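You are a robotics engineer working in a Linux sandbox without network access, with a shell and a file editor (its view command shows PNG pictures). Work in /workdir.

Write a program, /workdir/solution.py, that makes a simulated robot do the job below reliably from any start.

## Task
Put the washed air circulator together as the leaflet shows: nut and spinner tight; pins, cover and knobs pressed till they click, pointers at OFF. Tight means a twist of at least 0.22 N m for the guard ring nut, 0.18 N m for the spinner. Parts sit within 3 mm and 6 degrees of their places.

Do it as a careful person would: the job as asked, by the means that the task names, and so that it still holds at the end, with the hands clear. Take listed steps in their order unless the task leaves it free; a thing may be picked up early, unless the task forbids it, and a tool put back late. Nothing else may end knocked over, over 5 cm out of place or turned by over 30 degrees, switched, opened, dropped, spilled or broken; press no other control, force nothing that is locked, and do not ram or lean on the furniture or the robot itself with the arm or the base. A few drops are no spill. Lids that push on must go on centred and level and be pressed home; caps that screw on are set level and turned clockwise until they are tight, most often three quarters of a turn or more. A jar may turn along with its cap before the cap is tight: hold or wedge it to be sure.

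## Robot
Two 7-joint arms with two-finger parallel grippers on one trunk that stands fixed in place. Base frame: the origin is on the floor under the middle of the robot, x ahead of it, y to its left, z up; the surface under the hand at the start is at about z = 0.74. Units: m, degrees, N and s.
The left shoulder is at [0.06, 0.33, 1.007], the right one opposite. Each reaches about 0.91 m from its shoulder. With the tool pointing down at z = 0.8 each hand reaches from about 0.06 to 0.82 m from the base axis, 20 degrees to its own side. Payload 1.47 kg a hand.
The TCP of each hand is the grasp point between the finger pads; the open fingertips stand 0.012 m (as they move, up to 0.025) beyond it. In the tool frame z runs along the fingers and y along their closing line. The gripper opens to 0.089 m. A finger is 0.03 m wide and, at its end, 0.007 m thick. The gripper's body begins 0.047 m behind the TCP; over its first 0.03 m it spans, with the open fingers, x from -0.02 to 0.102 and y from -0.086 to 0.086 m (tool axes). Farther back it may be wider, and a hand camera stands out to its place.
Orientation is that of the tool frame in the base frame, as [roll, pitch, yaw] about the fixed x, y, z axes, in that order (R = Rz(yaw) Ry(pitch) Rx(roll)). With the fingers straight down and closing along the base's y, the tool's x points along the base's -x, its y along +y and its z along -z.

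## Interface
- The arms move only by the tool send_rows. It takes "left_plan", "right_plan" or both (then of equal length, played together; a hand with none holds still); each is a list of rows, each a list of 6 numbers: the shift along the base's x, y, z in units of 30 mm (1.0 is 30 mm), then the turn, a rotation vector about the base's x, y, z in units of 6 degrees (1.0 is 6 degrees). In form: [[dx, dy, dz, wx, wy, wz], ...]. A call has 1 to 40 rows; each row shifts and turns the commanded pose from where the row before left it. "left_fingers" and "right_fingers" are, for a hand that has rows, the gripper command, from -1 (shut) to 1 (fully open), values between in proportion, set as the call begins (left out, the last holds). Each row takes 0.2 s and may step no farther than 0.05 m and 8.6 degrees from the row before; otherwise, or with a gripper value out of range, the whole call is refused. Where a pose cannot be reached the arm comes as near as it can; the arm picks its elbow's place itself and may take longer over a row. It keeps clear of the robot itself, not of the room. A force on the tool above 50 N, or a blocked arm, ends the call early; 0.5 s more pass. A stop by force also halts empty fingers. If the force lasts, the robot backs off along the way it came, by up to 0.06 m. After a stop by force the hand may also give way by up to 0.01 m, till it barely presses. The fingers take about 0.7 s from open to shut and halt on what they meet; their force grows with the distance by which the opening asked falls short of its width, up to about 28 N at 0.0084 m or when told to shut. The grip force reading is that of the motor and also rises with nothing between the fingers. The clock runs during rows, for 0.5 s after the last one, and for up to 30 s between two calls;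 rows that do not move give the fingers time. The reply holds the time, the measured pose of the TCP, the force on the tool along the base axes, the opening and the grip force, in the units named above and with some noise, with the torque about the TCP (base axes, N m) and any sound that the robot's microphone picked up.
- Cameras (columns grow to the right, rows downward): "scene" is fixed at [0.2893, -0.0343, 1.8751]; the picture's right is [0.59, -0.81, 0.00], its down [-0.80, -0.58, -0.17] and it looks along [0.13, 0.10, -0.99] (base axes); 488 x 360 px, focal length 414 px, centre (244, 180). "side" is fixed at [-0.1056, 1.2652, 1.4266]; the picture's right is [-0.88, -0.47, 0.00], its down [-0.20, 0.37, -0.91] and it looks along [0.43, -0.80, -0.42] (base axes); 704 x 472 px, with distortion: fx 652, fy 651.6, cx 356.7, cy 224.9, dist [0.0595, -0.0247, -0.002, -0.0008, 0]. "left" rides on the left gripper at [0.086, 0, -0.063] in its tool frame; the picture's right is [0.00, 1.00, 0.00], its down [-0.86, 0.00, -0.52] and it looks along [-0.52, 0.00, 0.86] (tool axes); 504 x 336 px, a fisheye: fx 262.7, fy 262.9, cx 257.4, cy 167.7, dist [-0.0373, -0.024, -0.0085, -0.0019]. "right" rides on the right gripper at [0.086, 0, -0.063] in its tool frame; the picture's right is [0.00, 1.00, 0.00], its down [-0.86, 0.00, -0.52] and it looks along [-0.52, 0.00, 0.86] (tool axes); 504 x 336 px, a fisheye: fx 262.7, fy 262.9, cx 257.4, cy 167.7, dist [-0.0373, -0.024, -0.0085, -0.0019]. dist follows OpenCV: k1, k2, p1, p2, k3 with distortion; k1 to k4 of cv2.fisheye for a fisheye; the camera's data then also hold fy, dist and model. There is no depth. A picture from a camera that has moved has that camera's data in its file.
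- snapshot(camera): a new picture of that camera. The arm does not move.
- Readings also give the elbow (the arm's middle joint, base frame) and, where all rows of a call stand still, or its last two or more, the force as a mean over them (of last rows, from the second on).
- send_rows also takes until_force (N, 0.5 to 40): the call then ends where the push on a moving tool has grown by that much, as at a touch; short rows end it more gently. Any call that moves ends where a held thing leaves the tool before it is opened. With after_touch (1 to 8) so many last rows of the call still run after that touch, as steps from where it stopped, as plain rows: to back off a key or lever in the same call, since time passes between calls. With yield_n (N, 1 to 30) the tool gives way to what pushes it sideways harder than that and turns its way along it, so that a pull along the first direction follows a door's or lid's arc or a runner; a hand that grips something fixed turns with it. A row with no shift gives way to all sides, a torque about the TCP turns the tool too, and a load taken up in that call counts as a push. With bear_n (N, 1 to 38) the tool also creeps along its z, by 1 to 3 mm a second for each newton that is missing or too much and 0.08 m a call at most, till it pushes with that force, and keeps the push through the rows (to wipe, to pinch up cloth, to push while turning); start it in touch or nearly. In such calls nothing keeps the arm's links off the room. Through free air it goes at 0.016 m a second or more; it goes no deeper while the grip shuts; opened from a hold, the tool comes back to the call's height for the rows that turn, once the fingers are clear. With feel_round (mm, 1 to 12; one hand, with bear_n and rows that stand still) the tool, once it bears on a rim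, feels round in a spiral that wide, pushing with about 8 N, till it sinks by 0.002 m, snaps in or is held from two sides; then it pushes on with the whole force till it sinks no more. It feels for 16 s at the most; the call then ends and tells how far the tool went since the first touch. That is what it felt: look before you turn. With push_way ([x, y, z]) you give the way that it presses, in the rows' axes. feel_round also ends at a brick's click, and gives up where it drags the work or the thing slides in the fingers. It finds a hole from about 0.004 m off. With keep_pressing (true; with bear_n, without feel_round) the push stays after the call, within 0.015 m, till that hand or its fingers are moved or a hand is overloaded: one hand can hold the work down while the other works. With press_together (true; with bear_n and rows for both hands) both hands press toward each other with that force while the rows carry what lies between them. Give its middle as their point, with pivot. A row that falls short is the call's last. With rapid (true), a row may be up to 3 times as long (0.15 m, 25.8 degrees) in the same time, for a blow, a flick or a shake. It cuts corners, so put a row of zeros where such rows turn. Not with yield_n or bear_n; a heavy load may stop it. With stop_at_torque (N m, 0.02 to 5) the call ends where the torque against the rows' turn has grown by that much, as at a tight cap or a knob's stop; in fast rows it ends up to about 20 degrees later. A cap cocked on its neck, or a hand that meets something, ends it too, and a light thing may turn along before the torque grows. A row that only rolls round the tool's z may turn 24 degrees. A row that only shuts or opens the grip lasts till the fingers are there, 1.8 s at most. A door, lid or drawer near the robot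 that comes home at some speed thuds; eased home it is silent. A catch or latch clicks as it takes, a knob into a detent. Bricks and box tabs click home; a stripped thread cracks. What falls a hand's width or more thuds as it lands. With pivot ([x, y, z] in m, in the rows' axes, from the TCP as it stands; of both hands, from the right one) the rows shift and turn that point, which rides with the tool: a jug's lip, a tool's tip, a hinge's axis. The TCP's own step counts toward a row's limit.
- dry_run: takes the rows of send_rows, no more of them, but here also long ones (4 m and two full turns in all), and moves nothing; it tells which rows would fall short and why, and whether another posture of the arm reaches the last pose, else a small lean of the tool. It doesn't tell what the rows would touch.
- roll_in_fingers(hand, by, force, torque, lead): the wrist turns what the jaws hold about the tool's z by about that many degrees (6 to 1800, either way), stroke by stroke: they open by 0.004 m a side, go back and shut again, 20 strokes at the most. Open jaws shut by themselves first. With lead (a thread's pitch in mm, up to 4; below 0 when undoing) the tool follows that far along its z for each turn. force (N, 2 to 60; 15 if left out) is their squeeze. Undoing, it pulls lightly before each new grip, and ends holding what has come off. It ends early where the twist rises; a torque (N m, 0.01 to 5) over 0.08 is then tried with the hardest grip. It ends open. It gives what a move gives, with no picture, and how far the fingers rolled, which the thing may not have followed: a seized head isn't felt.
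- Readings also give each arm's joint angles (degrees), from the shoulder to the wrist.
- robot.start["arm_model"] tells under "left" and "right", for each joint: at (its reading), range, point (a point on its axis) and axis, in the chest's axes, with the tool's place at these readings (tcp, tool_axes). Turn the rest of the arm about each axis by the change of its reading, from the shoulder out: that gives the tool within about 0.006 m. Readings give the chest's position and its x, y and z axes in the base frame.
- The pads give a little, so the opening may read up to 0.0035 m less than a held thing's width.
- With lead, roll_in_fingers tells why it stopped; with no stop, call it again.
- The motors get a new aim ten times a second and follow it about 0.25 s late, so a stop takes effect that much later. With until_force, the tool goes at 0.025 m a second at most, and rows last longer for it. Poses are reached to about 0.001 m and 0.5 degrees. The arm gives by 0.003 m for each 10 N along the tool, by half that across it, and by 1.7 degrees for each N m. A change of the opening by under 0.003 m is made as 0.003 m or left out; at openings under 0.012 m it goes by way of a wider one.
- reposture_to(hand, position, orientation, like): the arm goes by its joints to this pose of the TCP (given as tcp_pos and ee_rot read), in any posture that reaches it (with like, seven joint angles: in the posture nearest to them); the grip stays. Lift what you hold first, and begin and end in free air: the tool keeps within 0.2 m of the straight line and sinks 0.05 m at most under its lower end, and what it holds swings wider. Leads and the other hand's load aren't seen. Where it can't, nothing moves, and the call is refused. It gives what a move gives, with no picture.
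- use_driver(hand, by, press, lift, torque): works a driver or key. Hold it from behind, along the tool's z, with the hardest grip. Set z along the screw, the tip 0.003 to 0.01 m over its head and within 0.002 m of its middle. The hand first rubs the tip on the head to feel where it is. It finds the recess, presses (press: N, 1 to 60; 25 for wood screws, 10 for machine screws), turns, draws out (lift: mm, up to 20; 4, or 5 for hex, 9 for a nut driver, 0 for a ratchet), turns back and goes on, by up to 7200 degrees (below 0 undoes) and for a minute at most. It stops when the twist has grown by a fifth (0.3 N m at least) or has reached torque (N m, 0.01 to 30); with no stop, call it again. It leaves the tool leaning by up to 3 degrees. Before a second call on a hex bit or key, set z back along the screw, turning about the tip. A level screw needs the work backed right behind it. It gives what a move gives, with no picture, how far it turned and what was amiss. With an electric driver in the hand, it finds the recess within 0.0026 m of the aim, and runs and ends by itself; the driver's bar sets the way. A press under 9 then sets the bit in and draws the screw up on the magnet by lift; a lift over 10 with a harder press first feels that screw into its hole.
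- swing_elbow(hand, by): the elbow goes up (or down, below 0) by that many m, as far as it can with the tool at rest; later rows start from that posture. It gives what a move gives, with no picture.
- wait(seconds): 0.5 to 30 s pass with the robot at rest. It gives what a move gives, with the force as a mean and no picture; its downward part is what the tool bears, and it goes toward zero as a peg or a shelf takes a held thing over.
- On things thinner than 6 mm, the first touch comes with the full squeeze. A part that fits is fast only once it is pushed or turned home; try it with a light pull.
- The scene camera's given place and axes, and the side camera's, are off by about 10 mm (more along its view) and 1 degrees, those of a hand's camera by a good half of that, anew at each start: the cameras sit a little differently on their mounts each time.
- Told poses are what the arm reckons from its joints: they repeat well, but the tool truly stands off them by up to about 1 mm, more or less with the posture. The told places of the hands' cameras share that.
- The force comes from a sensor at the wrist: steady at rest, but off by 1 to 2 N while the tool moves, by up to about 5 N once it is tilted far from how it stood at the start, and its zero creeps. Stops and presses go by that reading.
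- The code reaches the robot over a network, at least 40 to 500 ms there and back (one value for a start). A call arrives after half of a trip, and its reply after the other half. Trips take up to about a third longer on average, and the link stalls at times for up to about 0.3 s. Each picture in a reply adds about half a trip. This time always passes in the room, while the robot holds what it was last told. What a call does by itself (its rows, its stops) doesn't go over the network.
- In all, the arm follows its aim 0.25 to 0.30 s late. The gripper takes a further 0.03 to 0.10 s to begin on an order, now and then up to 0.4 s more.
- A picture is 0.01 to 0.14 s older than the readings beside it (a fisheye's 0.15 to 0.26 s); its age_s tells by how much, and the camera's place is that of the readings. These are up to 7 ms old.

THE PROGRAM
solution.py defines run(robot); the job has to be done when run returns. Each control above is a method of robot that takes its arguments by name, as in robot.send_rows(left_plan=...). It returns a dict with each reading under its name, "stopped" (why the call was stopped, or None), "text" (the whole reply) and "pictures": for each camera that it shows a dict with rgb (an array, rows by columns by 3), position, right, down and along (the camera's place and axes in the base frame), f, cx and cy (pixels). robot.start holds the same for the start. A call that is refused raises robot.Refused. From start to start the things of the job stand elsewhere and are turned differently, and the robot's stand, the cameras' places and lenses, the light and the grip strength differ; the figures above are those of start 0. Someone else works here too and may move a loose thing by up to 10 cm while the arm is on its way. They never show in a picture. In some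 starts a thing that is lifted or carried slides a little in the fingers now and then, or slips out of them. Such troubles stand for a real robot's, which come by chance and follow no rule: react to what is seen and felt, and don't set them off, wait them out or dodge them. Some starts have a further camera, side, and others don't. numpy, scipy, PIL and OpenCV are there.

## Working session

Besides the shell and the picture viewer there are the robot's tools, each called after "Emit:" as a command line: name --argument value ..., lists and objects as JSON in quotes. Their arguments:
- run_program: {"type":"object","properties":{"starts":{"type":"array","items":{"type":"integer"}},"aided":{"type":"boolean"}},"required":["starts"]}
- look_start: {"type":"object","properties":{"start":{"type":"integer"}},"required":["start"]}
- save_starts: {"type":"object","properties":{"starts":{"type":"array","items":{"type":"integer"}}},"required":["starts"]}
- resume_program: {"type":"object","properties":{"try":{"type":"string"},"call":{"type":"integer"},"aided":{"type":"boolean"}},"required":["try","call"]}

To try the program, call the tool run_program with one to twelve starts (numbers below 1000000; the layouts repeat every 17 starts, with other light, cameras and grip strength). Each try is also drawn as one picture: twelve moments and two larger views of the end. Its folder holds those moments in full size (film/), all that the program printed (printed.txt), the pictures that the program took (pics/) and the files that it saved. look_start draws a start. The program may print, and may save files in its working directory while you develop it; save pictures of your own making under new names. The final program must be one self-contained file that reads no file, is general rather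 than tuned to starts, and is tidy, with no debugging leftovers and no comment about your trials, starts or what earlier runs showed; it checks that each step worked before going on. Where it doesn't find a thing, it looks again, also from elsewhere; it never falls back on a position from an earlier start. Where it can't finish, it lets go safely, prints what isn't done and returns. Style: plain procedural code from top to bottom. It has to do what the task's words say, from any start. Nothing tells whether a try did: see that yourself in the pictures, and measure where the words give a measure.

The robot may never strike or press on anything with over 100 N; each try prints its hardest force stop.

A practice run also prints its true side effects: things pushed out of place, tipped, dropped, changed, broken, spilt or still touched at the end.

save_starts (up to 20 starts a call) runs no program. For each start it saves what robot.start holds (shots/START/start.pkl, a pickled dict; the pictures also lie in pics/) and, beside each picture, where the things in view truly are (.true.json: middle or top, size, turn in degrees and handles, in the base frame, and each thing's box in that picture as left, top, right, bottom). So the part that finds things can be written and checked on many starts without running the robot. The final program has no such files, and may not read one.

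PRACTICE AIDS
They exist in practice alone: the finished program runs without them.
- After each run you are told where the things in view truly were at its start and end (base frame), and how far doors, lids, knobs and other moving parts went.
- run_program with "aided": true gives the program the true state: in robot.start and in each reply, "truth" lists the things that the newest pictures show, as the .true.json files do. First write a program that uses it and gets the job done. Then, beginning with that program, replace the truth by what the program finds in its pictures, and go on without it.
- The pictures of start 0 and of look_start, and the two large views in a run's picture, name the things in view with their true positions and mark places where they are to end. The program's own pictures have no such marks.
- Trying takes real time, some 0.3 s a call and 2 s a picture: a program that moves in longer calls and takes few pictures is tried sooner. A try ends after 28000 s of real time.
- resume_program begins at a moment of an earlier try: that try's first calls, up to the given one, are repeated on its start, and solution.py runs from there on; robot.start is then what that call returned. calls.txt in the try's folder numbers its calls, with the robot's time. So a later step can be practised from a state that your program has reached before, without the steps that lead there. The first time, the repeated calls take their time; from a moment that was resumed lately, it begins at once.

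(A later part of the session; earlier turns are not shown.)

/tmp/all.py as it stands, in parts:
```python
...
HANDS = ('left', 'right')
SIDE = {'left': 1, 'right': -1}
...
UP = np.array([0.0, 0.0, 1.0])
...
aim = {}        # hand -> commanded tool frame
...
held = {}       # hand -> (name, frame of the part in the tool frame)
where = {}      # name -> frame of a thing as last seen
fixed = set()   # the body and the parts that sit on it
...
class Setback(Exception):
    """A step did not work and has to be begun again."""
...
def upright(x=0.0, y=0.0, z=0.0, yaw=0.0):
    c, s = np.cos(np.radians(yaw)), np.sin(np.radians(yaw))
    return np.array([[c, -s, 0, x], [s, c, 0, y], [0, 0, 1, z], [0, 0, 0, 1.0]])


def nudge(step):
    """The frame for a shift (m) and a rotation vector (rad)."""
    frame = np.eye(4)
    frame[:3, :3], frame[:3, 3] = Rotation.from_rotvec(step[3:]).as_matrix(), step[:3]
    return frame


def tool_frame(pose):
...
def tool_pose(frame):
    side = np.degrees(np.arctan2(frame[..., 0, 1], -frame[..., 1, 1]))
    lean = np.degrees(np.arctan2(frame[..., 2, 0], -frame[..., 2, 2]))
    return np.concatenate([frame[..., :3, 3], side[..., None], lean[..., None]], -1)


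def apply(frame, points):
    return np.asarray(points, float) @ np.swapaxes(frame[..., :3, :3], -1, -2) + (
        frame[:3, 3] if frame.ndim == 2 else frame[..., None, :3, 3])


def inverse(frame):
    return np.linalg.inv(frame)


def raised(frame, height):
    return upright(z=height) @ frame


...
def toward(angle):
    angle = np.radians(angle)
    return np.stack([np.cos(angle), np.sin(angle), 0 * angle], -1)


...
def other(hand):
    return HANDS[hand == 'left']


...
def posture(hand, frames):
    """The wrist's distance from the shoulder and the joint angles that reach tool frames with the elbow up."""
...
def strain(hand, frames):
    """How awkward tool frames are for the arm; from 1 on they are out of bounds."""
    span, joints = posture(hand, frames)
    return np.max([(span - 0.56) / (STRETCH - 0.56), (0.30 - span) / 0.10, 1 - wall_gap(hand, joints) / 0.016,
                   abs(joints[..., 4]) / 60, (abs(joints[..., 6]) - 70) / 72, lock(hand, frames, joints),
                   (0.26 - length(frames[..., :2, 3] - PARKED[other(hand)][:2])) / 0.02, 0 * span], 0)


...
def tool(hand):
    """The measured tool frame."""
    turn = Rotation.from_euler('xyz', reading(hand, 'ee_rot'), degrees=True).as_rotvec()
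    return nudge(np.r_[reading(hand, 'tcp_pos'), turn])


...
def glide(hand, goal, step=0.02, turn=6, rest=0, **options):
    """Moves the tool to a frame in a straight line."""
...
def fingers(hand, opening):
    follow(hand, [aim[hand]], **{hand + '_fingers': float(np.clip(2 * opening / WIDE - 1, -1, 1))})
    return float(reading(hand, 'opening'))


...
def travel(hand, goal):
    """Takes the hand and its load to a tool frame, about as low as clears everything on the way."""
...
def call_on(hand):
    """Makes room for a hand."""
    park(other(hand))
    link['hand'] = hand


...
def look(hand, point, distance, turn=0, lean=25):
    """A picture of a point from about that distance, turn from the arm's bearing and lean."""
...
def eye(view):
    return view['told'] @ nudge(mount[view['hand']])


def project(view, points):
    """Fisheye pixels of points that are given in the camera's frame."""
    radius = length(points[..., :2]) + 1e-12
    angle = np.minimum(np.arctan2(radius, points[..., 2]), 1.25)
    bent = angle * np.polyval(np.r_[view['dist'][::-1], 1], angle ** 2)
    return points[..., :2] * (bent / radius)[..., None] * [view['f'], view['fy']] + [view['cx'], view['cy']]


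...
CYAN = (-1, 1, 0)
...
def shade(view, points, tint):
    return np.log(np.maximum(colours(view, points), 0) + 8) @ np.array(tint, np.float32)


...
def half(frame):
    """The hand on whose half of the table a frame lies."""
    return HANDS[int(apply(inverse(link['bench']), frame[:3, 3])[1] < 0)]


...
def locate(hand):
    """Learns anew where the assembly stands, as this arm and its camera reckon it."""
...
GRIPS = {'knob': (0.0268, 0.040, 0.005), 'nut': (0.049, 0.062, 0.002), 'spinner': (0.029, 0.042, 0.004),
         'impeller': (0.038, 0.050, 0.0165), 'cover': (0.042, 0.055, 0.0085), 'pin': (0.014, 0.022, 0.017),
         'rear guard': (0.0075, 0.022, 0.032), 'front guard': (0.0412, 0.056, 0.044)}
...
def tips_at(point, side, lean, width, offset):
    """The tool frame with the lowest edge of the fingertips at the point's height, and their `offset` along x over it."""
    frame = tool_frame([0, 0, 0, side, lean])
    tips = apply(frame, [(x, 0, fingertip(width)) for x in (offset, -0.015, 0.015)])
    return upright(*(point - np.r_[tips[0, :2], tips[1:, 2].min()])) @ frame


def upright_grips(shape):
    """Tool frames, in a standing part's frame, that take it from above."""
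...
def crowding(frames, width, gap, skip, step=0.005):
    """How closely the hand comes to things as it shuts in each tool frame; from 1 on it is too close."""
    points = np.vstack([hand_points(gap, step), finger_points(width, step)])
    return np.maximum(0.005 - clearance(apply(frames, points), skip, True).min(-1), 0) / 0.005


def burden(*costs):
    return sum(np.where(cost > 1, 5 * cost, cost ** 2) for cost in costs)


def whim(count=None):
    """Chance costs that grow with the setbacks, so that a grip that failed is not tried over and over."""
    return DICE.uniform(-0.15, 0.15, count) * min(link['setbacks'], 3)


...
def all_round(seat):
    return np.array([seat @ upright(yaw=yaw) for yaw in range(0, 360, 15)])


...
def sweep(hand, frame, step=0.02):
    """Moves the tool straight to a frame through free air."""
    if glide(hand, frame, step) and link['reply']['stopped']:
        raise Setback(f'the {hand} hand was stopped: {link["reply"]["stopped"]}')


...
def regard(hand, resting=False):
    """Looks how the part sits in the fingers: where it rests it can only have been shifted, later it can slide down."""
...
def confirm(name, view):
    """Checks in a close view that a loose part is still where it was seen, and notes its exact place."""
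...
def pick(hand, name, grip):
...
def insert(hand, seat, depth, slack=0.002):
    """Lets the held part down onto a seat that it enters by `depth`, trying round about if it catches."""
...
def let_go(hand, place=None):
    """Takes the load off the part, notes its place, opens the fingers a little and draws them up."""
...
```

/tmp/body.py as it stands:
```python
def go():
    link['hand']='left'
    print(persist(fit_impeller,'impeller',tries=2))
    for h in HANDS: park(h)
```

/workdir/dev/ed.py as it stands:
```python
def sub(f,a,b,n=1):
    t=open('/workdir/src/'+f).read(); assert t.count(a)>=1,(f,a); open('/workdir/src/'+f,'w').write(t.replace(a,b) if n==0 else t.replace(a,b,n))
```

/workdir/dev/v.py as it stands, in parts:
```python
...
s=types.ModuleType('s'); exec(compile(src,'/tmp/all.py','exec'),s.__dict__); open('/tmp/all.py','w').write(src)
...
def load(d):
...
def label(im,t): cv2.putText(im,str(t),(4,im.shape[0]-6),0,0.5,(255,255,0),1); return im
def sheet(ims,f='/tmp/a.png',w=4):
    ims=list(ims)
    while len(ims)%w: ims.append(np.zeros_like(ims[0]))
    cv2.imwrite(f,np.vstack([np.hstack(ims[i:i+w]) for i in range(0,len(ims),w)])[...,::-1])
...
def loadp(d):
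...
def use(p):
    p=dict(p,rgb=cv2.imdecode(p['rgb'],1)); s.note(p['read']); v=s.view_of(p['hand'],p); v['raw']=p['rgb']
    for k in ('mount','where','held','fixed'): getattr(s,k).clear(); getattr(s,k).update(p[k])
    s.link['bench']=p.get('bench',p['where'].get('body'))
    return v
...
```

```bash
cd /workdir/dev; cat > t40.py <<'E'
from v import *
P=loadp('36:59')
ims=[]
for c in sorted(P):
    p=P[c]; v=use(p)
    if 'impeller' in s.where and p['hand']=='left':
        F=s.where['impeller']; pts=s.apply(F,0.085*s.toward(np.arange(0,360,30.))+0.013*s.UP)
        U=s.project(v,s.apply(s.inverse(s.eye(v)),pts)); lo,hi=U.min(0),U.max(0); k=600/(hi-lo).max(); lo=(lo+hi)/2-300/k
        im=cv2.warpAffine(v['rgb'],np.array([[k,0,-lo[0]*k],[0,k,-lo[1]*k]]),(600,600),flags=cv2.INTER_CUBIC)
        im=np.clip(im*235/np.percentile(im,99),0,255).astype(np.uint8)
        ims.append(label(np.ascontiguousarray(im[::-1,::-1]),c))
print(len(ims)); sheet(ims[:4],w=2)
E
python t40.py; grep -n "" /workdir/runs/036*/log.txt | sed -n 30,50p | cut -c1-200
```

```text
5
30: 752.4 #22     . repo r 0  (0.4643 0.0883 0.9862 s95 l37) F [1.0, 0.0, 0.7] Tz 0.09 o 0.0883 q3 6 q7 -85 q5 43 q6 46 ey -0.276  
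31: 753.5 #23     . send r 2  (0.4633 0.0880 0.9878 s95 l37) F [0.9, 0.1, 0.3] Tz 0.08 o 0.0883 q3 6 q7 -85 q5 43 q6 46 ey -0.276  
32: 758.2 #25     . repo r 0  (0.4066 0.1367 0.9869 s5 l37) F [-0.3, 0.1, 2.0] Tz -0.01 o 0.0883 q3 -0 q7 85 q5 -44 q6 46 ey -0.247  
33: 759.4 #26     . send r 2  (0.4067 0.1367 0.9869 s5 l37) F [-0.1, 0.2, 1.9] Tz -0.02 o 0.0883 q3 -0 q7 85 q5 -44 q6 46 ey -0.247  
34: 759.4 #27     fit rim moved [-0.2 -1.4 -0.2] share 0.82 err [-0.  -0.   0.3] true [0.474, 0.139, 0.86] yaw -90.0/-90 tilt 0/0
35: 759.4 #27    > pass_over impeller left
36: 759.4 #27     > pick left impeller
37: 762.3 #28      . repo r 0  (0.4237 -0.2442 0.9971 s1 l13) F [-0.1, 0.4, 1.0] Tz -0.02 o 0.0883 q3 0 q7 16 q5 -4 q6 54 ey -0.354  
38: 764.1 #29      . repo r 0  (0.2300 -0.3303 0.9999 s0 l5) F [-0.1, 0.3, 0.7] Tz -0.01 o 0.0883 q3 -0 q7 0 q5 0 q6 88 ey -0.330  
39: 765.3 #30      . send r 2  (0.2301 -0.3303 0.9999 s-0 l5) F [0.1, 0.2, 0.7] Tz 0.0 o 0.0883 q3 -0 q7 0 q5 -0 q6 88 ey -0.330  
40: 766.6 #31      . send l 1 {'left_fingers': 0.12612612612612617} (0.3798 0.4996 1.0003 s25 l5) F [-0.02, -0.02, -0.88] Tz 0.0 o 0.0499 q3 -1 q7 -3 q5 -0 q6 64 ey 0.293  
41: 768.8 #32      . repo l 0  (0.4680 0.4455 0.8362 s75 l-0) F [-0.1, 0.0, -1.2] Tz 0.0 o 0.0499 q3 4 q7 59 q5 -0 q6 40 ey 0.350  
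42: 770.0 #33      . send l 2  (0.4676 0.4455 0.8365 s75 l-0) F [-0.1, -0.1, -1.0] Tz 0.0 o 0.0499 q3 4 q7 59 q5 -0 q6 40 ey 0.350  
43: 770.0 #34      fit impeller moved [ 0.7 -0.4  0. ] share 0.74 err [2.8 3.1 0. ] true [0.469, 0.442, 0.757] yaw 7.0/-90 tilt 180/0
44: 770.0 #34      > grasp left impeller 0.038
45: 772.5 #35       . send l 5 {'until_force': 6} (0.4684 0.4451 0.8130 s75 l0) F [0.05, -0.08, -1.03] Tz 0.0 o 0.0499 q3 4 q7 61 q5 -1 q6 36 ey 0.355  
46: 773.6 #36       . send l 2  (0.4685 0.4454 0.8095 s75 l0) F [0.1, -0.2, -0.8] Tz 0.0 o 0.0499 q3 4 q7 61 q5 -1 q6 35 ey 0.356  
47: 774.8 #37       . send l 2  (0.4683 0.4452 0.8052 s75 l0) F [0.1, -0.1, -1.0] Tz 0.0 o 0.0499 q3 4 q7 61 q5 -2 q6 34 ey 0.357  
48: 776.0 #38       . send l 2  (0.4687 0.4450 0.8013 s75 l0) F [0.2, -0.1, -0.8] Tz 0.01 o 0.0499 q3 4 q7 61 q5 -2 q6 34 ey 0.358  
49: 777.1 #39       . send l 2  (0.4685 0.4451 0.7976 s75 l0) F [0.0, 0.1, -0.9] Tz 0.0 o 0.0499 q3 4 q7 61 q5 -2 q6 33 ey 0.359  
50: 778.3 #40       . send l 2  (0.4687 0.4451 0.7932 s75 l0) F [0.0, 0.0, -1.0] Tz 0.0 o 0.0499 q3 4 q7 61 q5 -2 q6 32 ey 0.360  
```

View /tmp/a.png

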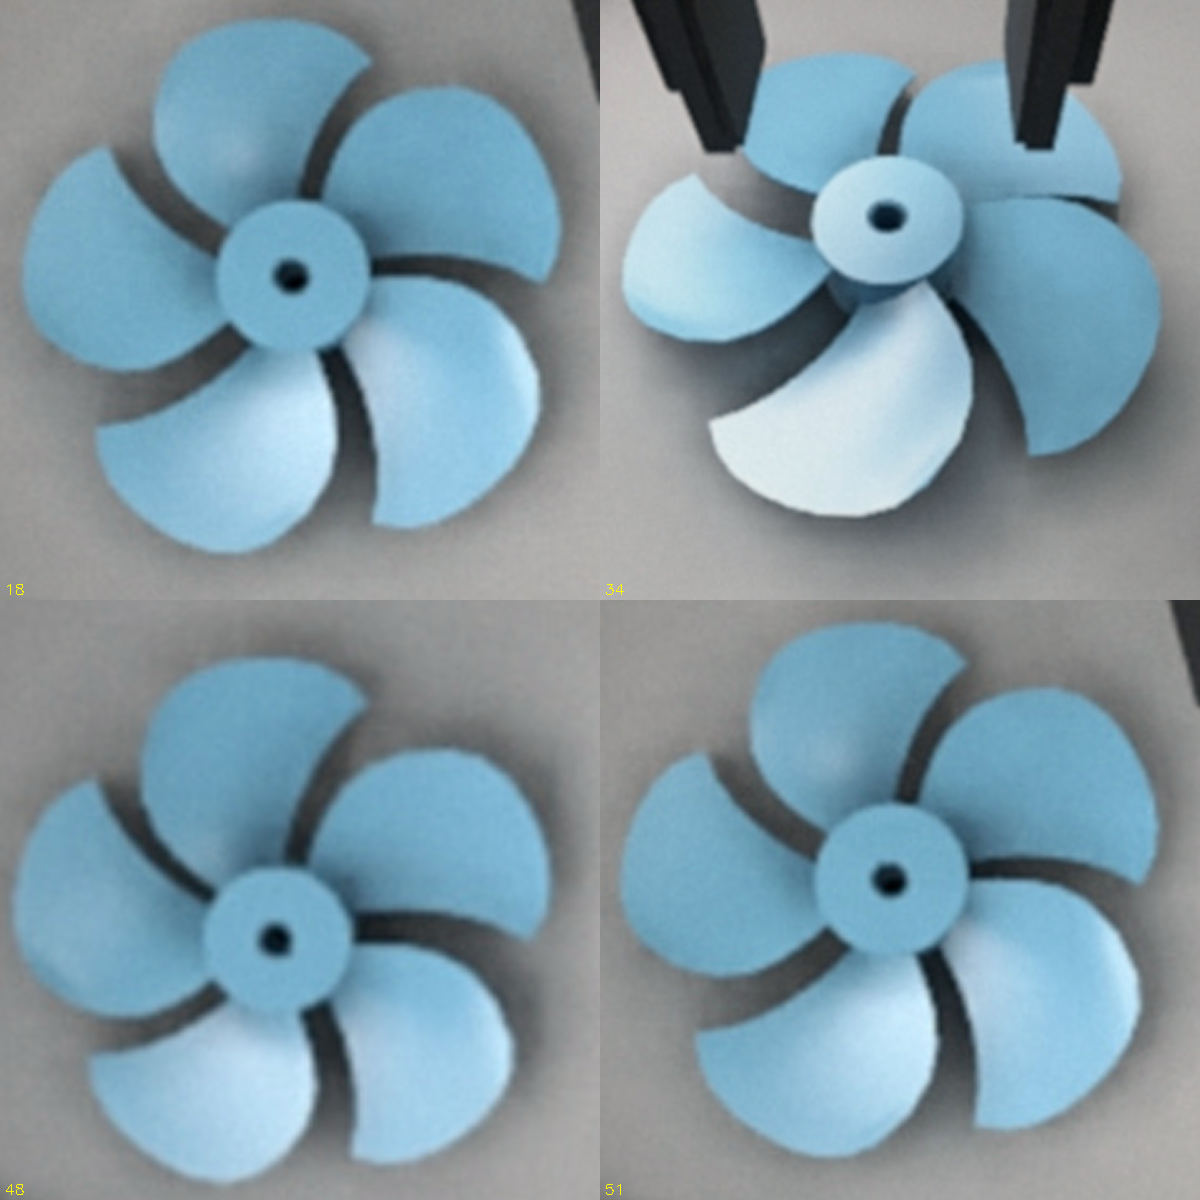

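```bash
cd /workdir/dev; cat > ../src/j_turn.py <<'E'
# ---------------------------------------------------------------- an impeller that has fallen on its face

def upside_down(name):
    """Whether the blades, seen from above, sweep the wrong way round. Turns the impeller's frame to one of them."""
    hand, angles = half(where[name]), np.arange(0, 360, 3.0)
    call_on(hand)
    view = look(hand, apply(where[name], 0.013 * UP), 0.22, 0, 31)
    confirm(name, view)
    rings = apply(where[name], np.multiply.outer([0.04, 0.068], toward(angles)) + 0.013 * UP)
    inner, outer = shade(view, rings, CYAN) @ np.exp(5j * np.radians(angles))
    where[name] = where[name] @ upright(yaw=np.angle(inner, deg=True) / 5)
    return np.angle(outer / inner) < 0


def pass_over(name, giver, grip):
    """Takes the hub with the pads' corners between the blades and holds it out for the other hand, which gets it by its top."""
    taker, (width, gap, _), way = other(giver), GRIPS[name], SIDE[giver]
    by_foot = np.array([tips_at(0.018 * UP, side, 45, width, -0.015) for side in range(-10, 350, 36)])
    frames = where[name] @ by_foot
    pick(giver, name, by_foot[np.argmin(burden(strain(giver, frames), crowding(frames, width, gap, [name])) + whim(len(frames)))])
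    ready = {hand: tool_frame([0.45, 0.05 + 0.2 * SIDE[hand], 1.05, 90 * way, 0]) for hand in HANDS}
    travel(giver, ready[giver])
    sweep(giver, tool_frame([0.45, 0.07 + 0.02 * way, 1.05, 90 * way, -60]))
    frames = all_round(load(giver) @ nudge([0, 0, 0.026, np.pi, 0, 0])) @ grip
    frame = frames[frames[:, 2, 0].argmax()]
    fingers(taker, gap)
    travel(taker, ready[taker])
    sweep(taker, frame @ upright(z=-0.03))
    glide(taker, frame, step=0.005, rest=2, until_force=3)
    taken = abs(fingers(taker, 0) - width) < 0.003
    empty = giver if taken else taker
    if taken:
        del held[giver]
        held[taker] = name, inverse(tool(taker)) @ frame @ inverse(grip)
    fingers(empty, gap)
    sweep(empty, aim[empty] @ upright(z=-0.04))
    for hand in (empty, other(empty)):
        sweep(hand, ready[hand])
    call_on(other(empty))
    if not taken:
        raise Setback('the impeller did not pass from hand to hand')
    regard(taker, resting=True)


def fit_turned_over(name, seat, depth):
    giver, grips = half(where[name]), upright_grips(name)
    taker, frames = other(giver), where['body'] @ seat @ grips
    grip = grips[np.argmin(burden(strain(taker, frames), crowding(frames, *GRIPS[name][:2], [name])) + tool_pose(frames)[:, 4] / 60)]
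    locate(taker)
    pass_over(name, giver, grip)
    where[name] = where['body'] @ seat
    insert(taker, where[name], depth)
    fixed.add(name)
    let_go(taker, where[name])


E
cat > t41.py <<'E'
from v import *
P=loadp('36:59'); v=use(P[34])
for giver in s.HANDS:
    way=s.SIDE[giver]; taker=s.other(giver)
    for x,z in((0.45,1.05),(0.40,1.0),(0.5,1.0)):
      for L in (-45,-60,-70):
        G=s.tool_frame([x,0.07+0.02*way,z,90*way,L]); by=s.tips_at(0.018*s.UP,0,45,0.038,-0.015)
        ld=G@s.inverse(by)
        out=[]
        for rel in (0,24):
            grip=s.tips_at(0.0165*s.UP,0,rel,0.038,max(-rel/2000,-0.012))
            fr=s.all_round(ld@s.nudge([0,0,0.026,np.pi,0,0]))@grip; f=fr[fr[:,2,0].argmax()]
            out.append((s.tool_pose(f).round(2),s.posture(taker,f)[0].round(3),s.posture(taker,f)[1].round()))
        print(giver,x,z,L,s.posture(giver,G)[0].round(3),s.posture(giver,G)[1].round(),*out[0],*out[1][1:])
E
python t41.py
```

```text
left 0.45 1.05 -45 0.395 [ 13. -14.   0. 128.  50.  64.  81.] [ 0.45  0.03  1.04 90.   90.  ] 0.443 [ 15.  32.   0. 117. -77. -82.  30.] 0.464 [  21.   47.    0.  112.  -62. -105.   21.]
left 0.45 1.05 -60 0.377 [  7. -12.   0. 132.  66.  70.  66.] [ 0.45  0.03  1.06 90.   75.  ] 0.385 [  22.   -4.    0.  131.   90.   64. -123.] 0.445 [ 16.  35.   0. 117. -72. -90.  27.]
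left 0.45 1.05 -70 0.367 [  4. -10.   0. 135.  76.  76.  57.] [ 0.45  0.03  1.07 90.   65.  ] 0.401 [  25.   -7.    0.  127.   78.   57. -111.] 0.449 [ 14.  27.   0. 116. -79. -81.  36.]
left 0.4 1.0 -45 0.332 [ 17. -21.   0. 142.  54.  57.  75.] [ 0.4   0.03  0.99 90.   90.  ] 0.387 [ 17.  33.   0. 130. -73. -85.  15.] 0.427 [  24.   51.    0.  121.  -62. -110.    9.]
left 0.4 1.0 -60 0.315 [  9. -18.   0. 145.  70.  66.  60.] [ 0.4   0.03  1.01 90.   75.  ] 0.396 [ 15.  20.   0. 128. -85. -69.  33.] 0.395 [ 19.  37.   0. 128. -69. -94.  15.]
left 0.4 1.0 -70 0.307 [  5. -15.   0. 147.  78.  73.  51.] [ 0.4   0.03  1.02 90.   65.  ] 0.349 [  29.  -11.    0.  138.   86.   52. -120.] 0.387 [ 17.  27.   0. 130. -75. -83.  21.]
left 0.5 1.0 -45 0.417 [ 12.  -2.   0. 123.  52.  60.  75.] [ 0.5   0.03  0.99 90.   90.  ] 0.5 [ 13.  45.   0. 102. -79. -83.  33.] 0.527 [  19.   60.    0.   95.  -63. -104.   24.]
left 0.5 1.0 -60 0.405 [  7.   1.   0. 126.  68.  68.  60.] [ 0.5   0.03  1.01 90.   75.  ] 0.419 [  19.    9.    0.  123.   91.   66. -129.] 0.503 [ 14.  48.   0. 101. -73. -91.  30.]
left 0.5 1.0 -70 0.401 [  4.   4.   0. 127.  77.  74.  51.] [ 0.5   0.03  1.02 90.   65.  ] 0.429 [  22.    5.    0.  121.   80.   58. -117.] 0.499 [ 13.  41.   0. 103. -80. -82.  36.]
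right 0.45 1.05 -45 0.431 [ 33.  -4.   0. 120.  52.  49.  93.] [  0.45   0.11   1.04 -90.    90.  ] 0.353 [  -5.   -0.    0.  138.   87.   93. -138.] 0.434 [   3.   44.    0.  119.  -80. -112.   18.]
right 0.45 1.05 -60 0.409 [ 29.  -4.   0. 125.  75.  52.  72.] [  0.45   0.11   1.06 -90.    75.  ] 0.365 [  -1.   -9.    0.  135.   77.   82. -126.] 0.428 [ -2.  32.   0. 121. -88. -99.  27.]
right 0.45 1.05 -70 0.397 [ 26.  -3.   0. 128.  88.  57.  60.] [  0.45   0.11   1.07 -90.    65.  ] 0.379 [   2.  -13.    0.  132.   69.   76. -117.] 0.356 [  -5.   -4.    0.  137.   86.   93. -132.]
right 0.4 1.0 -45 0.377 [ 38.  -8.   0. 132.  59.  41.  87.] [  0.4    0.11   0.99 -90.    90.  ] 0.304 [  -5.   -1.    0.  148.   86.   93. -147.] 0.39 [   3.   48.    0.  130.  -85. -114.    3.]
right 0.4 1.0 -60 0.359 [ 34.  -8.   0. 136.  83.  46.  63.] [  0.4    0.11   1.01 -90.    75.  ] 0.306 [  -1.  -13.    0.  147.   78.   80. -132.] 0.306 [  -7.    3.    0.  147.   88.  101. -150.]
right 0.4 1.0 -70 0.406 [  18.   20.    0.  126.  -86.  -63. -144.] [  0.4    0.11   1.02 -90.    65.  ] 0.317 [   3.  -19.    0.  145.   71.   73. -123.] 0.304 [  -5.   -7.    0.  148.   85.   93. -141.]
right 0.5 1.0 -45 0.455 [ 30.   7.   0. 114.  56.  48.  84.] [  0.5    0.11   0.99 -90.    90.  ] 0.485 [ -3.  43.   0. 106. -93. -92.  30.] 0.503 [   2.   57.    0.  101.  -78. -112.   24.]
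right 0.5 1.0 -60 0.437 [ 26.   8.   0. 119.  77.  53.  66.] [  0.5    0.11   1.01 -90.    75.  ] 0.401 [  -1.    5.    0.  127.   78.   81. -132.] 0.485 [ -2.  46.   0. 106. -88. -99.  27.]
right 0.5 1.0 -70 0.429 [ 23.  10.   0. 121.  89.  60.  54.] [  0.5    0.11   1.02 -90.    65.  ] 0.407 [   2.    0.    0.  126.   71.   74. -123.] 0.397 [  -4.   10.    0.  128.   86.   92. -138.]
```

```bash
cd /workdir/dev; cat > t41.py <<'E'
from v import *
P=loadp('36:59'); v=use(P[34])
for giver in s.HANDS:
    way=s.SIDE[giver]; taker=s.other(giver)
    for x,y,z,side in((0.5,0.1,1.05,55),(0.5,0.15,1.05,60),(0.55,0.15,1.05,60),(0.5,0.15,1.05,70)):
      for L in (-50,-60):
        G=s.tool_frame([x,y*way,z,side*way,L]); by=s.tips_at(0.018*s.UP,0,45,0.038,-0.015)
        ld=G@s.inverse(by)
        out=[]
        for rel in (0,24):
            grip=s.tips_at(0.0165*s.UP,0,rel,0.038,max(-rel/2000,-0.012))
            fr=s.all_round(ld@s.nudge([0,0,0.026,np.pi,0,0]))@grip; f=fr[fr[:,2,0].argmax()]
            out.append((s.tool_pose(f).round(2),s.posture(taker,f)[0].round(3),s.posture(taker,f)[1].round()))
        print(giver,x,y,side,L,s.posture(giver,G)[0].round(3),s.posture(giver,G)[1].round(),*out[0][1:],*out[1][1:])
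E
python t41.py
```

```text
left 0.5 0.1 55 -50 0.538 [ 7. 17.  0. 91. 43. 98. 57.] 0.317 [ 32.  12.   0. 145. -26. -64.   9.] 0.368 [ 35.  34.   0. 134. -19. -98.   3.]
left 0.5 0.1 55 -60 0.541 [  4.  21.   0.  90.  50. 104.  54.] 0.322 [ 29.   3.   0. 144. -35. -46.  18.] 0.337 [ 33.  23.   0. 141. -21. -84.   6.]
left 0.5 0.15 60 -50 0.521 [ 1. 13.  0. 96. 43. 98. 57.] 0.358 [ 34.  18.   0. 136. -29. -62.  12.] 0.406 [ 38.  38.   0. 126. -21. -94.   6.]
left 0.5 0.15 60 -60 0.525 [ -2.  17.   0.  95.  49. 103.  54.] 0.366 [ 32.   9.   0. 135. -41. -45.  24.] 0.377 [ 36.  27.   0. 132. -24. -81.   9.]
left 0.55 0.15 60 -50 0.565 [  0.  23.   0.  82.  43. 101.  60.] 0.405 [ 29.  24.   0. 126. -37. -60.  18.] 0.447 [ 33.  42.   0. 116. -25. -90.   9.]
left 0.55 0.15 60 -60 0.569 [ -2.  28.   0.  81.  50. 106.  57.] 0.414 [ 27.  16.   0. 124. -49. -44.  30.] 0.42 [ 31.  32.   0. 123. -29. -77.  12.]
left 0.5 0.15 70 -50 0.492 [  0.   7.   0. 105.  46.  90.  60.] 0.402 [ 26.  23.   0. 127. -51. -64.  24.] 0.435 [ 31.  41.   0. 119. -37. -93.  12.]
left 0.5 0.15 70 -60 0.49 [ -3.  10.   0. 105.  53.  95.  57.] 0.415 [ 24.  16.   0. 124. -63. -51.  36.] 0.411 [ 29.  31.   0. 125. -41. -81.  15.]
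right 0.5 0.1 55 -50 0.538 [ 7. 17.  0. 91. 43. 98. 57.] 0.317 [ 32.  12.   0. 145. -26. -64.   9.] 0.368 [ 35.  34.   0. 134. -19. -98.   3.]
right 0.5 0.1 55 -60 0.541 [  4.  21.   0.  90.  50. 104.  54.] 0.321 [ 29.   3.   0. 144. -35. -46.  18.] 0.337 [ 33.  23.   0. 141. -21. -84.   6.]
right 0.5 0.15 60 -50 0.521 [ 1. 13.  0. 96. 43. 98. 57.] 0.358 [ 34.  18.   0. 136. -29. -62.  12.] 0.406 [ 38.  38.   0. 126. -21. -94.   6.]
right 0.5 0.15 60 -60 0.525 [ -2.  17.   0.  95.  49. 103.  54.] 0.365 [ 32.   9.   0. 135. -41. -45.  24.] 0.377 [ 36.  27.   0. 132. -24. -81.   9.]
right 0.55 0.15 60 -50 0.565 [  0.  23.   0.  82.  43. 101.  60.] 0.405 [ 29.  24.   0. 126. -37. -60.  18.] 0.447 [ 33.  42.   0. 116. -25. -90.   9.]
right 0.55 0.15 60 -60 0.569 [ -2.  28.   0.  81.  50. 106.  57.] 0.414 [ 27.  16.   0. 124. -49. -44.  30.] 0.42 [ 31.  32.   0. 123. -29. -77.  12.]
right 0.5 0.15 70 -50 0.492 [  0.   7.   0. 105.  46.  90.  60.] 0.402 [ 26.  23.   0. 127. -51. -64.  24.] 0.435 [ 31.  41.   0. 119. -37. -93.  12.]
right 0.5 0.15 70 -60 0.49 [ -3.  10.   0. 105.  53.  95.  57.] 0.414 [ 24.  16.   0. 124. -63. -51.  36.] 0.411 [ 29.  31.   0. 125. -41. -81.  15.]
```

```bash
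cd /workdir/dev; python - <<'E'
from ed import sub
sub('j_turn.py','''    ready = {hand: tool_frame([0.45, 0.05 + 0.2 * SIDE[hand], 1.05, 90 * way, 0]) for hand in HANDS}
    travel(giver, ready[giver])
    sweep(giver, tool_frame([0.45, 0.07 + 0.02 * way, 1.05, 90 * way, -60]))
''','''    travel(giver, tool_frame([0.55, 0.15 * way, 1.05, 60 * way, -60]))
''')
sub('j_turn.py','travel(taker, ready[taker])','travel(taker, frame @ upright(z=-0.1))')
sub('j_turn.py','''    for hand in (empty, other(empty)):
        sweep(hand, ready[hand])
''','''    sweep(taker, frame @ upright(z=-0.1))
''')
sub('j_turn.py','''hand to hand')
    regard(taker, resting=True)
''','''hand to hand')
''')
sub('j_turn.py','''    insert(taker, where[name], depth)
''','''    travel(taker, raised(where[name], depth + 0.012) @ grip)
    regard(taker, resting=True)
    insert(taker, where[name], depth)
''')
E
sed -i 's/tries=2/tries=1/' /tmp/body.py; python res.py 34:59 408 /tmp/body.py
```

```text
(no output)
```

Emit:
resume_program --try "034_start59" --call 408 --aided true

```text
start 59: the program ran to its end; ended at 864 s after 103 calls; force stops 0; side effects: none; picture: runs/037_start59/film.png
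truly, at the start (base frame, m): fan body middle [0.445, 0.14, 0.82], turned -90.0 degrees; rear guard middle [0.477, 0.487, 0.764], turned -90.0 degrees; fan impeller middle [0.369, 0.341, 0.757], turned -90.0 degrees; front guard middle [0.483, -0.203, 0.771], turned -90.0 degrees; guard ring nut middle [0.545, -0.03, 0.751], turned -90.0 degrees; spinner middle [0.431, -0.058, 0.753], turned 79.0 degrees; centre cover middle [0.378, -0.01, 0.753], turned -91.0 degrees; locking pin middle [0.291, -0.131, 0.754], turned -2.0 degrees; locking pin middle [0.346, -0.206, 0.751], turned -115.0 degrees; locking pin middle [0.326, -0.286, 0.751], turned 6.0 degrees; control knob middle [0.297, 0.056, 0.748], turned 74.0 degrees; control knob middle [0.327, -0.095, 0.752], turned -90.0 degrees; guard tray middle [0.44, -0.145, 0.75], turned -90.0 degrees; blade tray middle [0.44, 0.425, 0.746], turned -90.0 degrees; fan leaflet middle [0.705, -0.01, 0.873], turned -90.0 degrees
truly, at the end (base frame, m): fan body middle [0.445, 0.14, 0.82], turned -90.0 degrees; rear guard middle [0.474, 0.139, 0.86], turned -90.0 degrees; fan impeller middle [0.469, 0.138, 0.877], turned 163.0 degrees; front guard middle [0.483, -0.203, 0.771], turned -90.0 degrees; guard ring nut middle [0.47, 0.14, 0.85], turned -124.0 degrees; spinner middle [0.431, -0.058, 0.753], turned 79.0 degrees; centre cover middle [0.378, -0.01, 0.753], turned -92.0 degrees; locking pin middle [0.291, -0.131, 0.754], turned 0.0 degrees; locking pin middle [0.344, -0.205, 0.751], turned 159.0 degrees; locking pin middle [0.326, -0.284, 0.751], turned 91.0 degrees; control knob middle [0.365, 0.185, 0.775], turned -91.0 degrees; control knob middle [0.365, 0.095, 0.775], turned -90.0 degrees; blade tray middle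 [0.44, 0.425, 0.746], turned -90.0 degrees; guard tray middle [0.44, -0.145, 0.75], turned -90.0 degrees
truly, parts that move: socket bar switch turns from -6 (shut) to 6 (open) degrees: -6 at the start, -6 to -6 on the way, -6 at the end
True
```

```bash
cd /workdir; sed -n '/> pass_over/,$p' runs/037*/log.txt | cut -c1-190
```

```text
 759.2 #27    > pass_over impeller left
 759.2 #27     > pick left impeller
 762.8 #28      . repo r 0  (0.4234 -0.2434 0.9972 s1 l13) F [0.0, 0.6, 1.5] Tz -0.02 o 0.0883 q3 0 q7 15 q5 -3 q6 54 ey -0.354  
 764.6 #29      . repo r 0  (0.2296 -0.3294 0.9999 s0 l5) F [0.3, -0.2, 1.0] Tz 0.0 o 0.0883 q3 -0 q7 0 q5 0 q6 88 ey -0.331  
 765.8 #30      . send r 2  (0.2311 -0.3306 0.9998 s0 l5) F [0.0, 0.0, 0.8] Tz -0.01 o 0.0883 q3 -0 q7 0 q5 -0 q6 88 ey -0.331  
 767.1 #31      . send l 1 {'left_fingers': 0.12612612612612617} (0.3798 0.4995 0.9995 s25 l5) F [0.06, -0.02, -1.02] Tz 0.01 o 0.0499 q3 -0 q7 -3 q5 0 q6 64 ey 0.293  
 770.2 #32      . repo l 0  (0.4619 0.4466 0.8349 s-7 l45) F [0.1, 0.0, -0.9] Tz 0.01 o 0.0499 q3 1 q7 10 q5 -55 q6 -39 ey 0.401  
 771.1 #33      . repo l 0  (0.4616 0.4464 0.8346 s-7 l45) F [-0.1, -0.1, -0.8] Tz 0.01 o 0.0499 q3 1 q7 9 q5 -54 q6 -40 ey 0.402  
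 772.3 #34      . send l 2  (0.4617 0.4464 0.8346 s-6 l45) F [0.1, 0.0, -0.8] Tz 0.0 o 0.0499 q3 1 q7 9 q5 -54 q6 -40 ey 0.402  
 772.3 #35      fit impeller moved [ 0.1 -0.2  0. ] share 0.81 err [2.9 3.6 0. ] true [0.469, 0.442, 0.757] yaw 7.0/-87 tilt 180/0
 772.3 #35      > grasp left impeller 0.038
 774.7 #36       . send l 5 {'until_force': 6} (0.4623 0.4459 0.8118 s-7 l45) F [0.01, 0.03, -0.95] Tz 0.01 o 0.0499 q3 0 q7 3 q5 -49 q6 -42 ey 0.417  
 775.8 #37       . send l 2  (0.4623 0.4460 0.8082 s-7 l45) F [-0.1, 0.2, -0.9] Tz -0.01 o 0.0499 q3 0 q7 2 q5 -48 q6 -43 ey 0.419  
 777.0 #38       . send l 2  (0.4625 0.4464 0.8046 s-7 l45) F [0.1, 0.1, -0.8] Tz -0.01 o 0.0499 q3 0 q7 1 q5 -47 q6 -44 ey 0.422  
 778.2 #39       . send l 2  (0.4624 0.4461 0.8000 s-7 l45) F [0.0, 0.0, -0.8] Tz 0.0 o 0.0499 q3 -0 q7 0 q5 -46 q6 -44 ey 0.424  
 779.3 #40       . send l 2  (0.4622 0.4458 0.7961 s-7 l45) F [0.1, -0.1, -1.0] Tz 0.02 o 0.0499 q3 -0 q7 -1 q5 -46 q6 -45 ey 0.426  
 780.5 #41       . send l 2  (0.4621 0.4460 0.7920 s-7 l45) F [0.2, 0.0, -0.9] Tz 0.02 o 0.0499 q3 -0 q7 -2 q5 -45 q6 -46 ey 0.429  
 781.6 #42       . send l 2  (0.4614 0.4467 0.7914 s-7 l45) F [0.5, 0.3, 1.8] Tz 0.02 o 0.0499 q3 -0 q7 -2 q5 -45 q6 -46 ey 0.431  
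 782.8 #43       . send l 2  (0.4618 0.4467 0.7912 s-7 l45) F [-0.6, -0.1, 4.0] Tz 0.04 o 0.0499 q3 -0 q7 -2 q5 -45 q6 -46 ey 0.431  
 784.3 #44       . send l 1 {'left_fingers': -1.0} (0.4628 0.4469 0.7923 s-7 l45) F [0.06, 0.17, 6.11] Tz 0.0 o 0.0372 q3 -0 q7 -2 q5 -44 q6 -47 ey 0.430  
 784.3 #44      > regard left
 784.3 #45       fit impeller moved [-0.8  1.6  0. ] share 0.56 err [ 3.2  5.2 -2. ] true [0.468, 0.442, 0.759] yaw 5.0/-87 tilt 175/0
 784.3 #45        in hand [-30.7  -0.3  37.7] err [ 3.2  5.2 -2. ] true [0.468, 0.442, 0.759] yaw 5.0/-87 tilt 175/0
 786.7 #46      . send l 6  (0.4617 0.4466 0.8186 s-7 l45) F [0.1, 0.0, -1.4] Tz -0.02 o 0.0372 q3 0 q7 5 q5 -51 q6 -42 ey 0.413  
 788.6 #47     . repo l 0  (0.4614 0.4469 0.9084 s-7 l45) F [0.2, -0.1, -1.3] Tz 0.01 o 0.0372 q3 1 q7 45 q5 -87 q6 -34 ey 0.358  
 789.7 #48     . send l 2  (0.4615 0.4461 0.9089 s-7 l45) F [0.1, -0.2, -1.5] Tz 0.01 o 0.0372 q3 1 q7 45 q5 -87 q6 -34 ey 0.356  
 789.7 #48     REFUSED reposture_to [ 550.  150. 1050.] [ -2.  28.   0.  81.  50. 106.  57.] from [-46.  -3.   1. 153. -87. -34.  45.] it found no way there; nothing moved
 789.7 #48     REFUSED reposture_to [570.2 579.6 910.7] [-24.  12.   0. 117. -19.  36.  51.] from [-46.  -3.   1. 153. -87. -34.  45.] it found no way there; nothing moved
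 791.9 #49     . repo l 0  (0.5490 0.5917 0.9240 s31 l40) F [0.5, -0.2, -1.4] Tz 0.02 o 0.0369 q3 7 q7 49 q5 -54 q6 2 ey 0.375  
 793.7 #50     . repo l 0  (0.5698 0.5797 0.9106 s61 l19) F [0.5, -0.4, -1.4] Tz 0.02 o 0.0369 q3 0 q7 51 q5 -18 q6 37 ey 0.376  
 796.2 #51     . repo l 0  (0.5502 0.1498 1.0504 s60 l-60) F [-0.1, -0.1, -1.3] Tz 0.01 o 0.0369 q3 1 q7 57 q5 49 q6 106 ey 0.338  
 797.4 #52     . send l 2  (0.5497 0.1505 1.0498 s60 l-60) F [-0.2, -0.1, -1.3] Tz 0.0 o 0.0369 q3 1 q7 57 q5 50 q6 106 ey 0.338  
 798.7 #53     . send r 1 {'right_fingers': 0.12612612612612617} (0.2310 -0.3304 0.9999 s0 l5) F [0.18, -0.05, 1.11] Tz 0.0 o 0.0496 q3 -0 q7 0 q5 -0 q6 88 ey -0.331  
 802.6 #54     . repo r 0  (0.4716 0.0130 1.0878 s62 l75) F [0.2, -0.4, 2.3] Tz 0.06 o 0.0496 q3 2 q7 40 q5 -66 q6 -50 ey -0.313  
 803.5 #55     . repo r 0  (0.4715 0.0129 1.0880 s62 l75) F [0.2, -0.6, 2.1] Tz 0.07 o 0.0496 q3 2 q7 40 q5 -66 q6 -50 ey -0.313  
 804.7 #56     . send r 2  (0.4725 0.0122 1.0881 s62 l75) F [0.3, -0.7, 2.4] Tz 0.08 o 0.0496 q3 2 q7 40 q5 -66 q6 -50 ey -0.313  
 806.4 #57     . send r 4  (0.5050 0.0708 1.0697 s62 l75) F [0.4, -0.8, 2.8] Tz 0.1 o 0.0496 q3 5 q7 27 q5 -54 q6 -45 ey -0.290  
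 809.0 #58     . send r 9 {'until_force': 3} (0.5188 0.0958 1.0620 s62 l75) F [0.2, -0.29, 2.24] Tz 0.04 o 0.0496 q3 6 q7 25 q5 -51 q6 -43 ey -0.278  
 810.3 #59     . send r 1 {'right_fingers': -1.0} (0.5193 0.0954 1.0620 s62 l75) F [0.76, -0.57, 2.29] Tz -0.07 o 0.0372 q3 6 q7 25 q5 -51 q6 -43 ey -0.278  
 811.4 #60     . send l 1 {'left_fingers': 0.12612612612612617} (0.5495 0.1498 1.0498 s60 l-60) F [-0.17, 0.15, -1.11] Tz 0.0 o 0.0496 q3 1 q7 57 q5 50 q6 106 ey 0.338  
 812.8 #61     . send l 3  (0.5672 0.1803 1.0697 s60 l-60) F [-0.1, -0.4, -1.0] Tz -0.02 o 0.0496 q3 0 q7 59 q5 50 q6 112 ey 0.349  
 814.7 #62     . send r 6  (0.4719 0.0118 1.0880 s62 l75) F [0.2, -0.7, 2.2] Tz 0.07 o 0.0372 q3 2 q7 33 q5 -63 q6 -49 ey -0.314  
 817.0 #63     . repo l 0  (0.3802 0.4997 0.9996 s25 l5) F [0.4, -0.2, -1.1] Tz 0.0 o 0.0496 q3 -1 q7 -3 q5 -0 q6 63 ey 0.294  
 818.2 #64     . send l 2  (0.3800 0.4999 1.0010 s25 l5) F [0.3, 0.0, -1.3] Tz 0.0 o 0.0496 q3 -1 q7 -3 q5 -0 q6 64 ey 0.295  
 818.2 #64    REFUSED reposture_to [469.4 139.8 973.9] [49. 31.  0. 73.  0. 76. 48.] from [ 14.   1.   3. 137. -63. -49.  33.] it found no way there; nothing moved
 818.2 #64    REFUSED reposture_to [ 637.1   52.2 1040.5] [ 32.  16.   1. 105. -31.  13.  41.] from [ 14.   1.   3. 137. -63. -49.  33.] it found no way there; nothing moved
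 820.3 #65    . repo r 0  (0.5913 0.0348 1.0712 s41 l64) F [1.5, -1.1, 2.3] Tz 0.21 o 0.0372 q3 5 q7 34 q5 -44 q6 -18 ey -0.293  
 822.6 #66    . repo r 0  (0.6374 0.0515 1.0401 s21 l48) F [0.4, -0.5, 1.7] Tz 0.06 o 0.0372 q3 2 q7 41 q5 -32 q6 13 ey -0.261  
 824.9 #67    . repo r 0  (0.4696 0.1391 0.9741 s0 l0) F [0.5, -0.2, 0.8] Tz 0.0 o 0.0372 q3 0 q7 49 q5 -0 q6 76 ey -0.183  
 826.2 #68    . send r 2  (0.4692 0.1396 0.9538 s0 l0) F [0.1, 0.1, 0.3] Tz 0.0 o 0.0372 q3 1 q7 49 q5 -0 q6 72 ey -0.182  
 826.2 #68    > regard right
 826.2 #69     fit impeller moved [-1.8 -1.2  0. ] share 0.57 err [4.5 2.5 0.2] true [0.466, 0.137, 0.925] yaw 163.0/-90 tilt 2/0
 826.2 #69      in hand [-2.1  0.1 41.6] err [4.5 2.5 0.2] true [0.466, 0.137, 0.925] yaw 163.0/-90 tilt 2/0
 826.2 #69    > insert right 0.037
 828.5 #70     . send r 6  (0.4712 0.1398 0.9542 s0 l0) F [0.17, 0.14, 0.28] Tz 0.0 o 0.0372 q3 1 q7 49 q5 -0 q6 73 ey -0.181  
 828.5 #70     > regard right
 828.5 #71      fit impeller moved [-0.   0.  -0.2] share 0.55 err [4.5 1.7 0.3] true [0.468, 0.138, 0.925] yaw 163.0/-90 tilt 2/0
 828.5 #71      fit impeller moved [0.  0.  3.8] share 0.55 err [4.5 1.7 0.4] true [0.468, 0.138, 0.925] yaw 163.0/-90 tilt 2/0
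 828.5 #71      fit impeller moved [-0.   2.3 -0.4] share 0.12 err [ 4.5  4.  -7.8] true [0.468, 0.138, 0.925] yaw 163.0/-90 tilt 2/0
 828.5 #71       in hand [-2.1  0.1 41.6] err [4.5 1.7 0.6] true [0.468, 0.138, 0.925] yaw 163.0/-90 tilt 2/0
 830.4 #72     . send r 3 {'until_force': 6} (0.4712 0.1399 0.9461 s0 l0) F [-0.28, 0.17, 0.27] Tz 0.0 o 0.0372 q3 1 q7 49 q5 -0 q6 71 ey -0.181  
 831.6 #73     . send r 2  (0.4714 0.1402 0.9475 s0 l0) F [0.1, 0.3, 0.2] Tz 0.0 o 0.0372 q3 1 q7 49 q5 -0 q6 72 ey -0.181  
 832.8 #74     . send r 2  (0.4714 0.1401 0.9473 s0 l0) F [0.01, 0.12, 0.23] Tz 0.0 o 0.0372 q3 1 q7 49 q5 -0 q6 72 ey -0.181  
 833.9 #75     . send r 2  (0.4716 0.1401 0.9448 s0 l0) F [0.2, 0.1, 0.4] Tz -0.01 o 0.0372 q3 1 q7 49 q5 -0 q6 71 ey -0.181  
 835.1 #76     . send r 2  (0.4716 0.1401 0.9427 s0 l0) F [0.2, 0.3, 0.0] Tz 0.0 o 0.0372 q3 1 q7 49 q5 -0 q6 71 ey -0.181  
 836.3 #77     . send r 2  (0.4716 0.1399 0.9401 s0 l0) F [1.4, -1.3, 0.2] Tz 0.0 o 0.0372 q3 1 q7 49 q5 -1 q6 71 ey -0.180  
 837.5 #78     . send r 2  (0.4717 0.1399 0.9376 s0 l0) F [1.0, -0.9, 0.5] Tz 0.0 o 0.0372 q3 1 q7 49 q5 -0 q6 70 ey -0.180  
 838.6 #79     . send r 2  (0.4725 0.1397 0.9350 s0 l-0) F [-0.5, -0.4, 0.0] Tz 0.0 o 0.0372 q3 1 q7 49 q5 -0 q6 70 ey -0.180  
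 839.8 #80     . send r 2  (0.4715 0.1396 0.9329 s0 l0) F [0.6, 0.1, 0.8] Tz 0.0 o 0.0372 q3 1 q7 49 q5 -0 q6 69 ey -0.180  
 840.9 #81     . send r 2  (0.4718 0.1396 0.9301 s0 l0) F [0.6, 0.6, 0.1] Tz 0.0 o 0.0372 q3 1 q7 49 q5 -0 q6 69 ey -0.180  
 842.0 #82     . send r 2  (0.4721 0.1401 0.9279 s0 l0) F [0.3, -1.5, -0.1] Tz 0.0 o 0.0372 q3 1 q7 49 q5 -1 q6 69 ey -0.179  
 843.2 #83     . send r 2  (0.4719 0.1398 0.9250 s0 l0) F [0.2, -0.4, 0.2] Tz 0.0 o 0.0372 q3 1 q7 49 q5 -0 q6 68 ey -0.179  
 844.4 #84     . send r 2  (0.4720 0.1399 0.9227 s0 l0) F [0.6, -0.2, 0.4] Tz 0.0 o 0.0372 q3 1 q7 49 q5 -0 q6 68 ey -0.179  
 845.5 #85     . send r 2  (0.4717 0.1395 0.9210 s0 l0) F [2.7, 1.2, 1.3] Tz -0.01 o 0.0372 q3 1 q7 49 q5 -0 q6 68 ey -0.179  
 846.7 #86     . send r 2  (0.4717 0.1398 0.9181 s0 l0) F [1.3, 0.4, 0.7] Tz 0.0 o 0.0372 q3 1 q7 49 q5 -0 q6 67 ey -0.178  
 847.8 #87     . send r 2  (0.4724 0.1398 0.9159 s0 l0) F [-0.9, -0.1, 0.0] Tz 0.0 o 0.0372 q3 1 q7 49 q5 -0 q6 67 ey -0.178  
 849.0 #88     . send r 2  (0.4722 0.1396 0.9133 s0 l0) F [-1.0, -1.1, 0.3] Tz 0.0 o 0.0372 q3 1 q7 49 q5 -0 q6 67 ey -0.178  
 850.2 #89     . send r 2  (0.4725 0.1396 0.9111 s0 l0) F [0.2, 0.1, 0.0] Tz 0.0 o 0.0372 q3 1 q7 49 q5 -0 q6 66 ey -0.177  
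 851.3 #90     . send r 2  (0.4718 0.1396 0.9091 s0 l0) F [1.4, 0.9, 0.8] Tz -0.01 o 0.0372 q3 1 q7 49 q5 -0 q6 66 ey -0.178  
 852.5 #91     . send r 2  (0.4720 0.1399 0.9066 s0 l0) F [0.4, 0.5, 0.4] Tz 0.0 o 0.0372 q3 1 q7 49 q5 -0 q6 66 ey -0.177  
 853.6 #92     . send r 2  (0.4720 0.1399 0.9066 s0 l0) F [-0.9, -1.2, 4.8] Tz 0.0 o 0.0372 q3 1 q7 49 q5 -0 q6 66 ey -0.177  
 853.6 #92    > let_go right
 854.8 #93     . send r 2  (0.4721 0.1401 0.9066 s0 l-0) F [-0.4, -2.4, 1.0] Tz 0.0 o 0.0372 q3 1 q7 49 q5 -1 q6 66 ey -0.176  
 855.9 #94     . send r 1 {'right_fingers': 0.018018018018017834} (0.4722 0.1409 0.9066 s-0 l0) F [0.1, -0.1, 0.58] Tz 0.0 o 0.0453 q3 1 q7 50 q5 -1 q6 66 ey -0.176  
 857.9 #95     . send r 6  (0.4722 0.1406 0.9370 s-0 l0) F [0.2, 0.2, 0.9] Tz -0.01 o 0.0453 q3 1 q7 50 q5 -1 q6 70 ey -0.179  
 859.1 #96  . send r 2  (0.4726 0.1408 0.9573 s-0 l0) F [0.5, 0.0, 0.3] Tz -0.01 o 0.0453 q3 1 q7 50 q5 -1 q6 74 ey -0.180  
 861.6 #97  . repo r 0  (0.3459 -0.2795 0.9914 s0 l4) F [0.7, 0.1, 1.0] Tz 0.0 o 0.0453 q3 0 q7 11 q5 -1 q6 68 ey -0.358  
 863.2 #98  . repo r 0  (0.2304 -0.3306 1.0002 s0 l5) F [0.2, 0.2, 1.0] Tz -0.01 o 0.0453 q3 -0 q7 -0 q5 -0 q6 88 ey -0.331  
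 864.3 #99  . send r 2  (0.2292 -0.3295 1.0004 s0 l5) F [0.2, 0.4, 1.2] Tz -0.01 o 0.0453 q3 0 q7 0 q5 -0 q6 88 ey -0.331  
```

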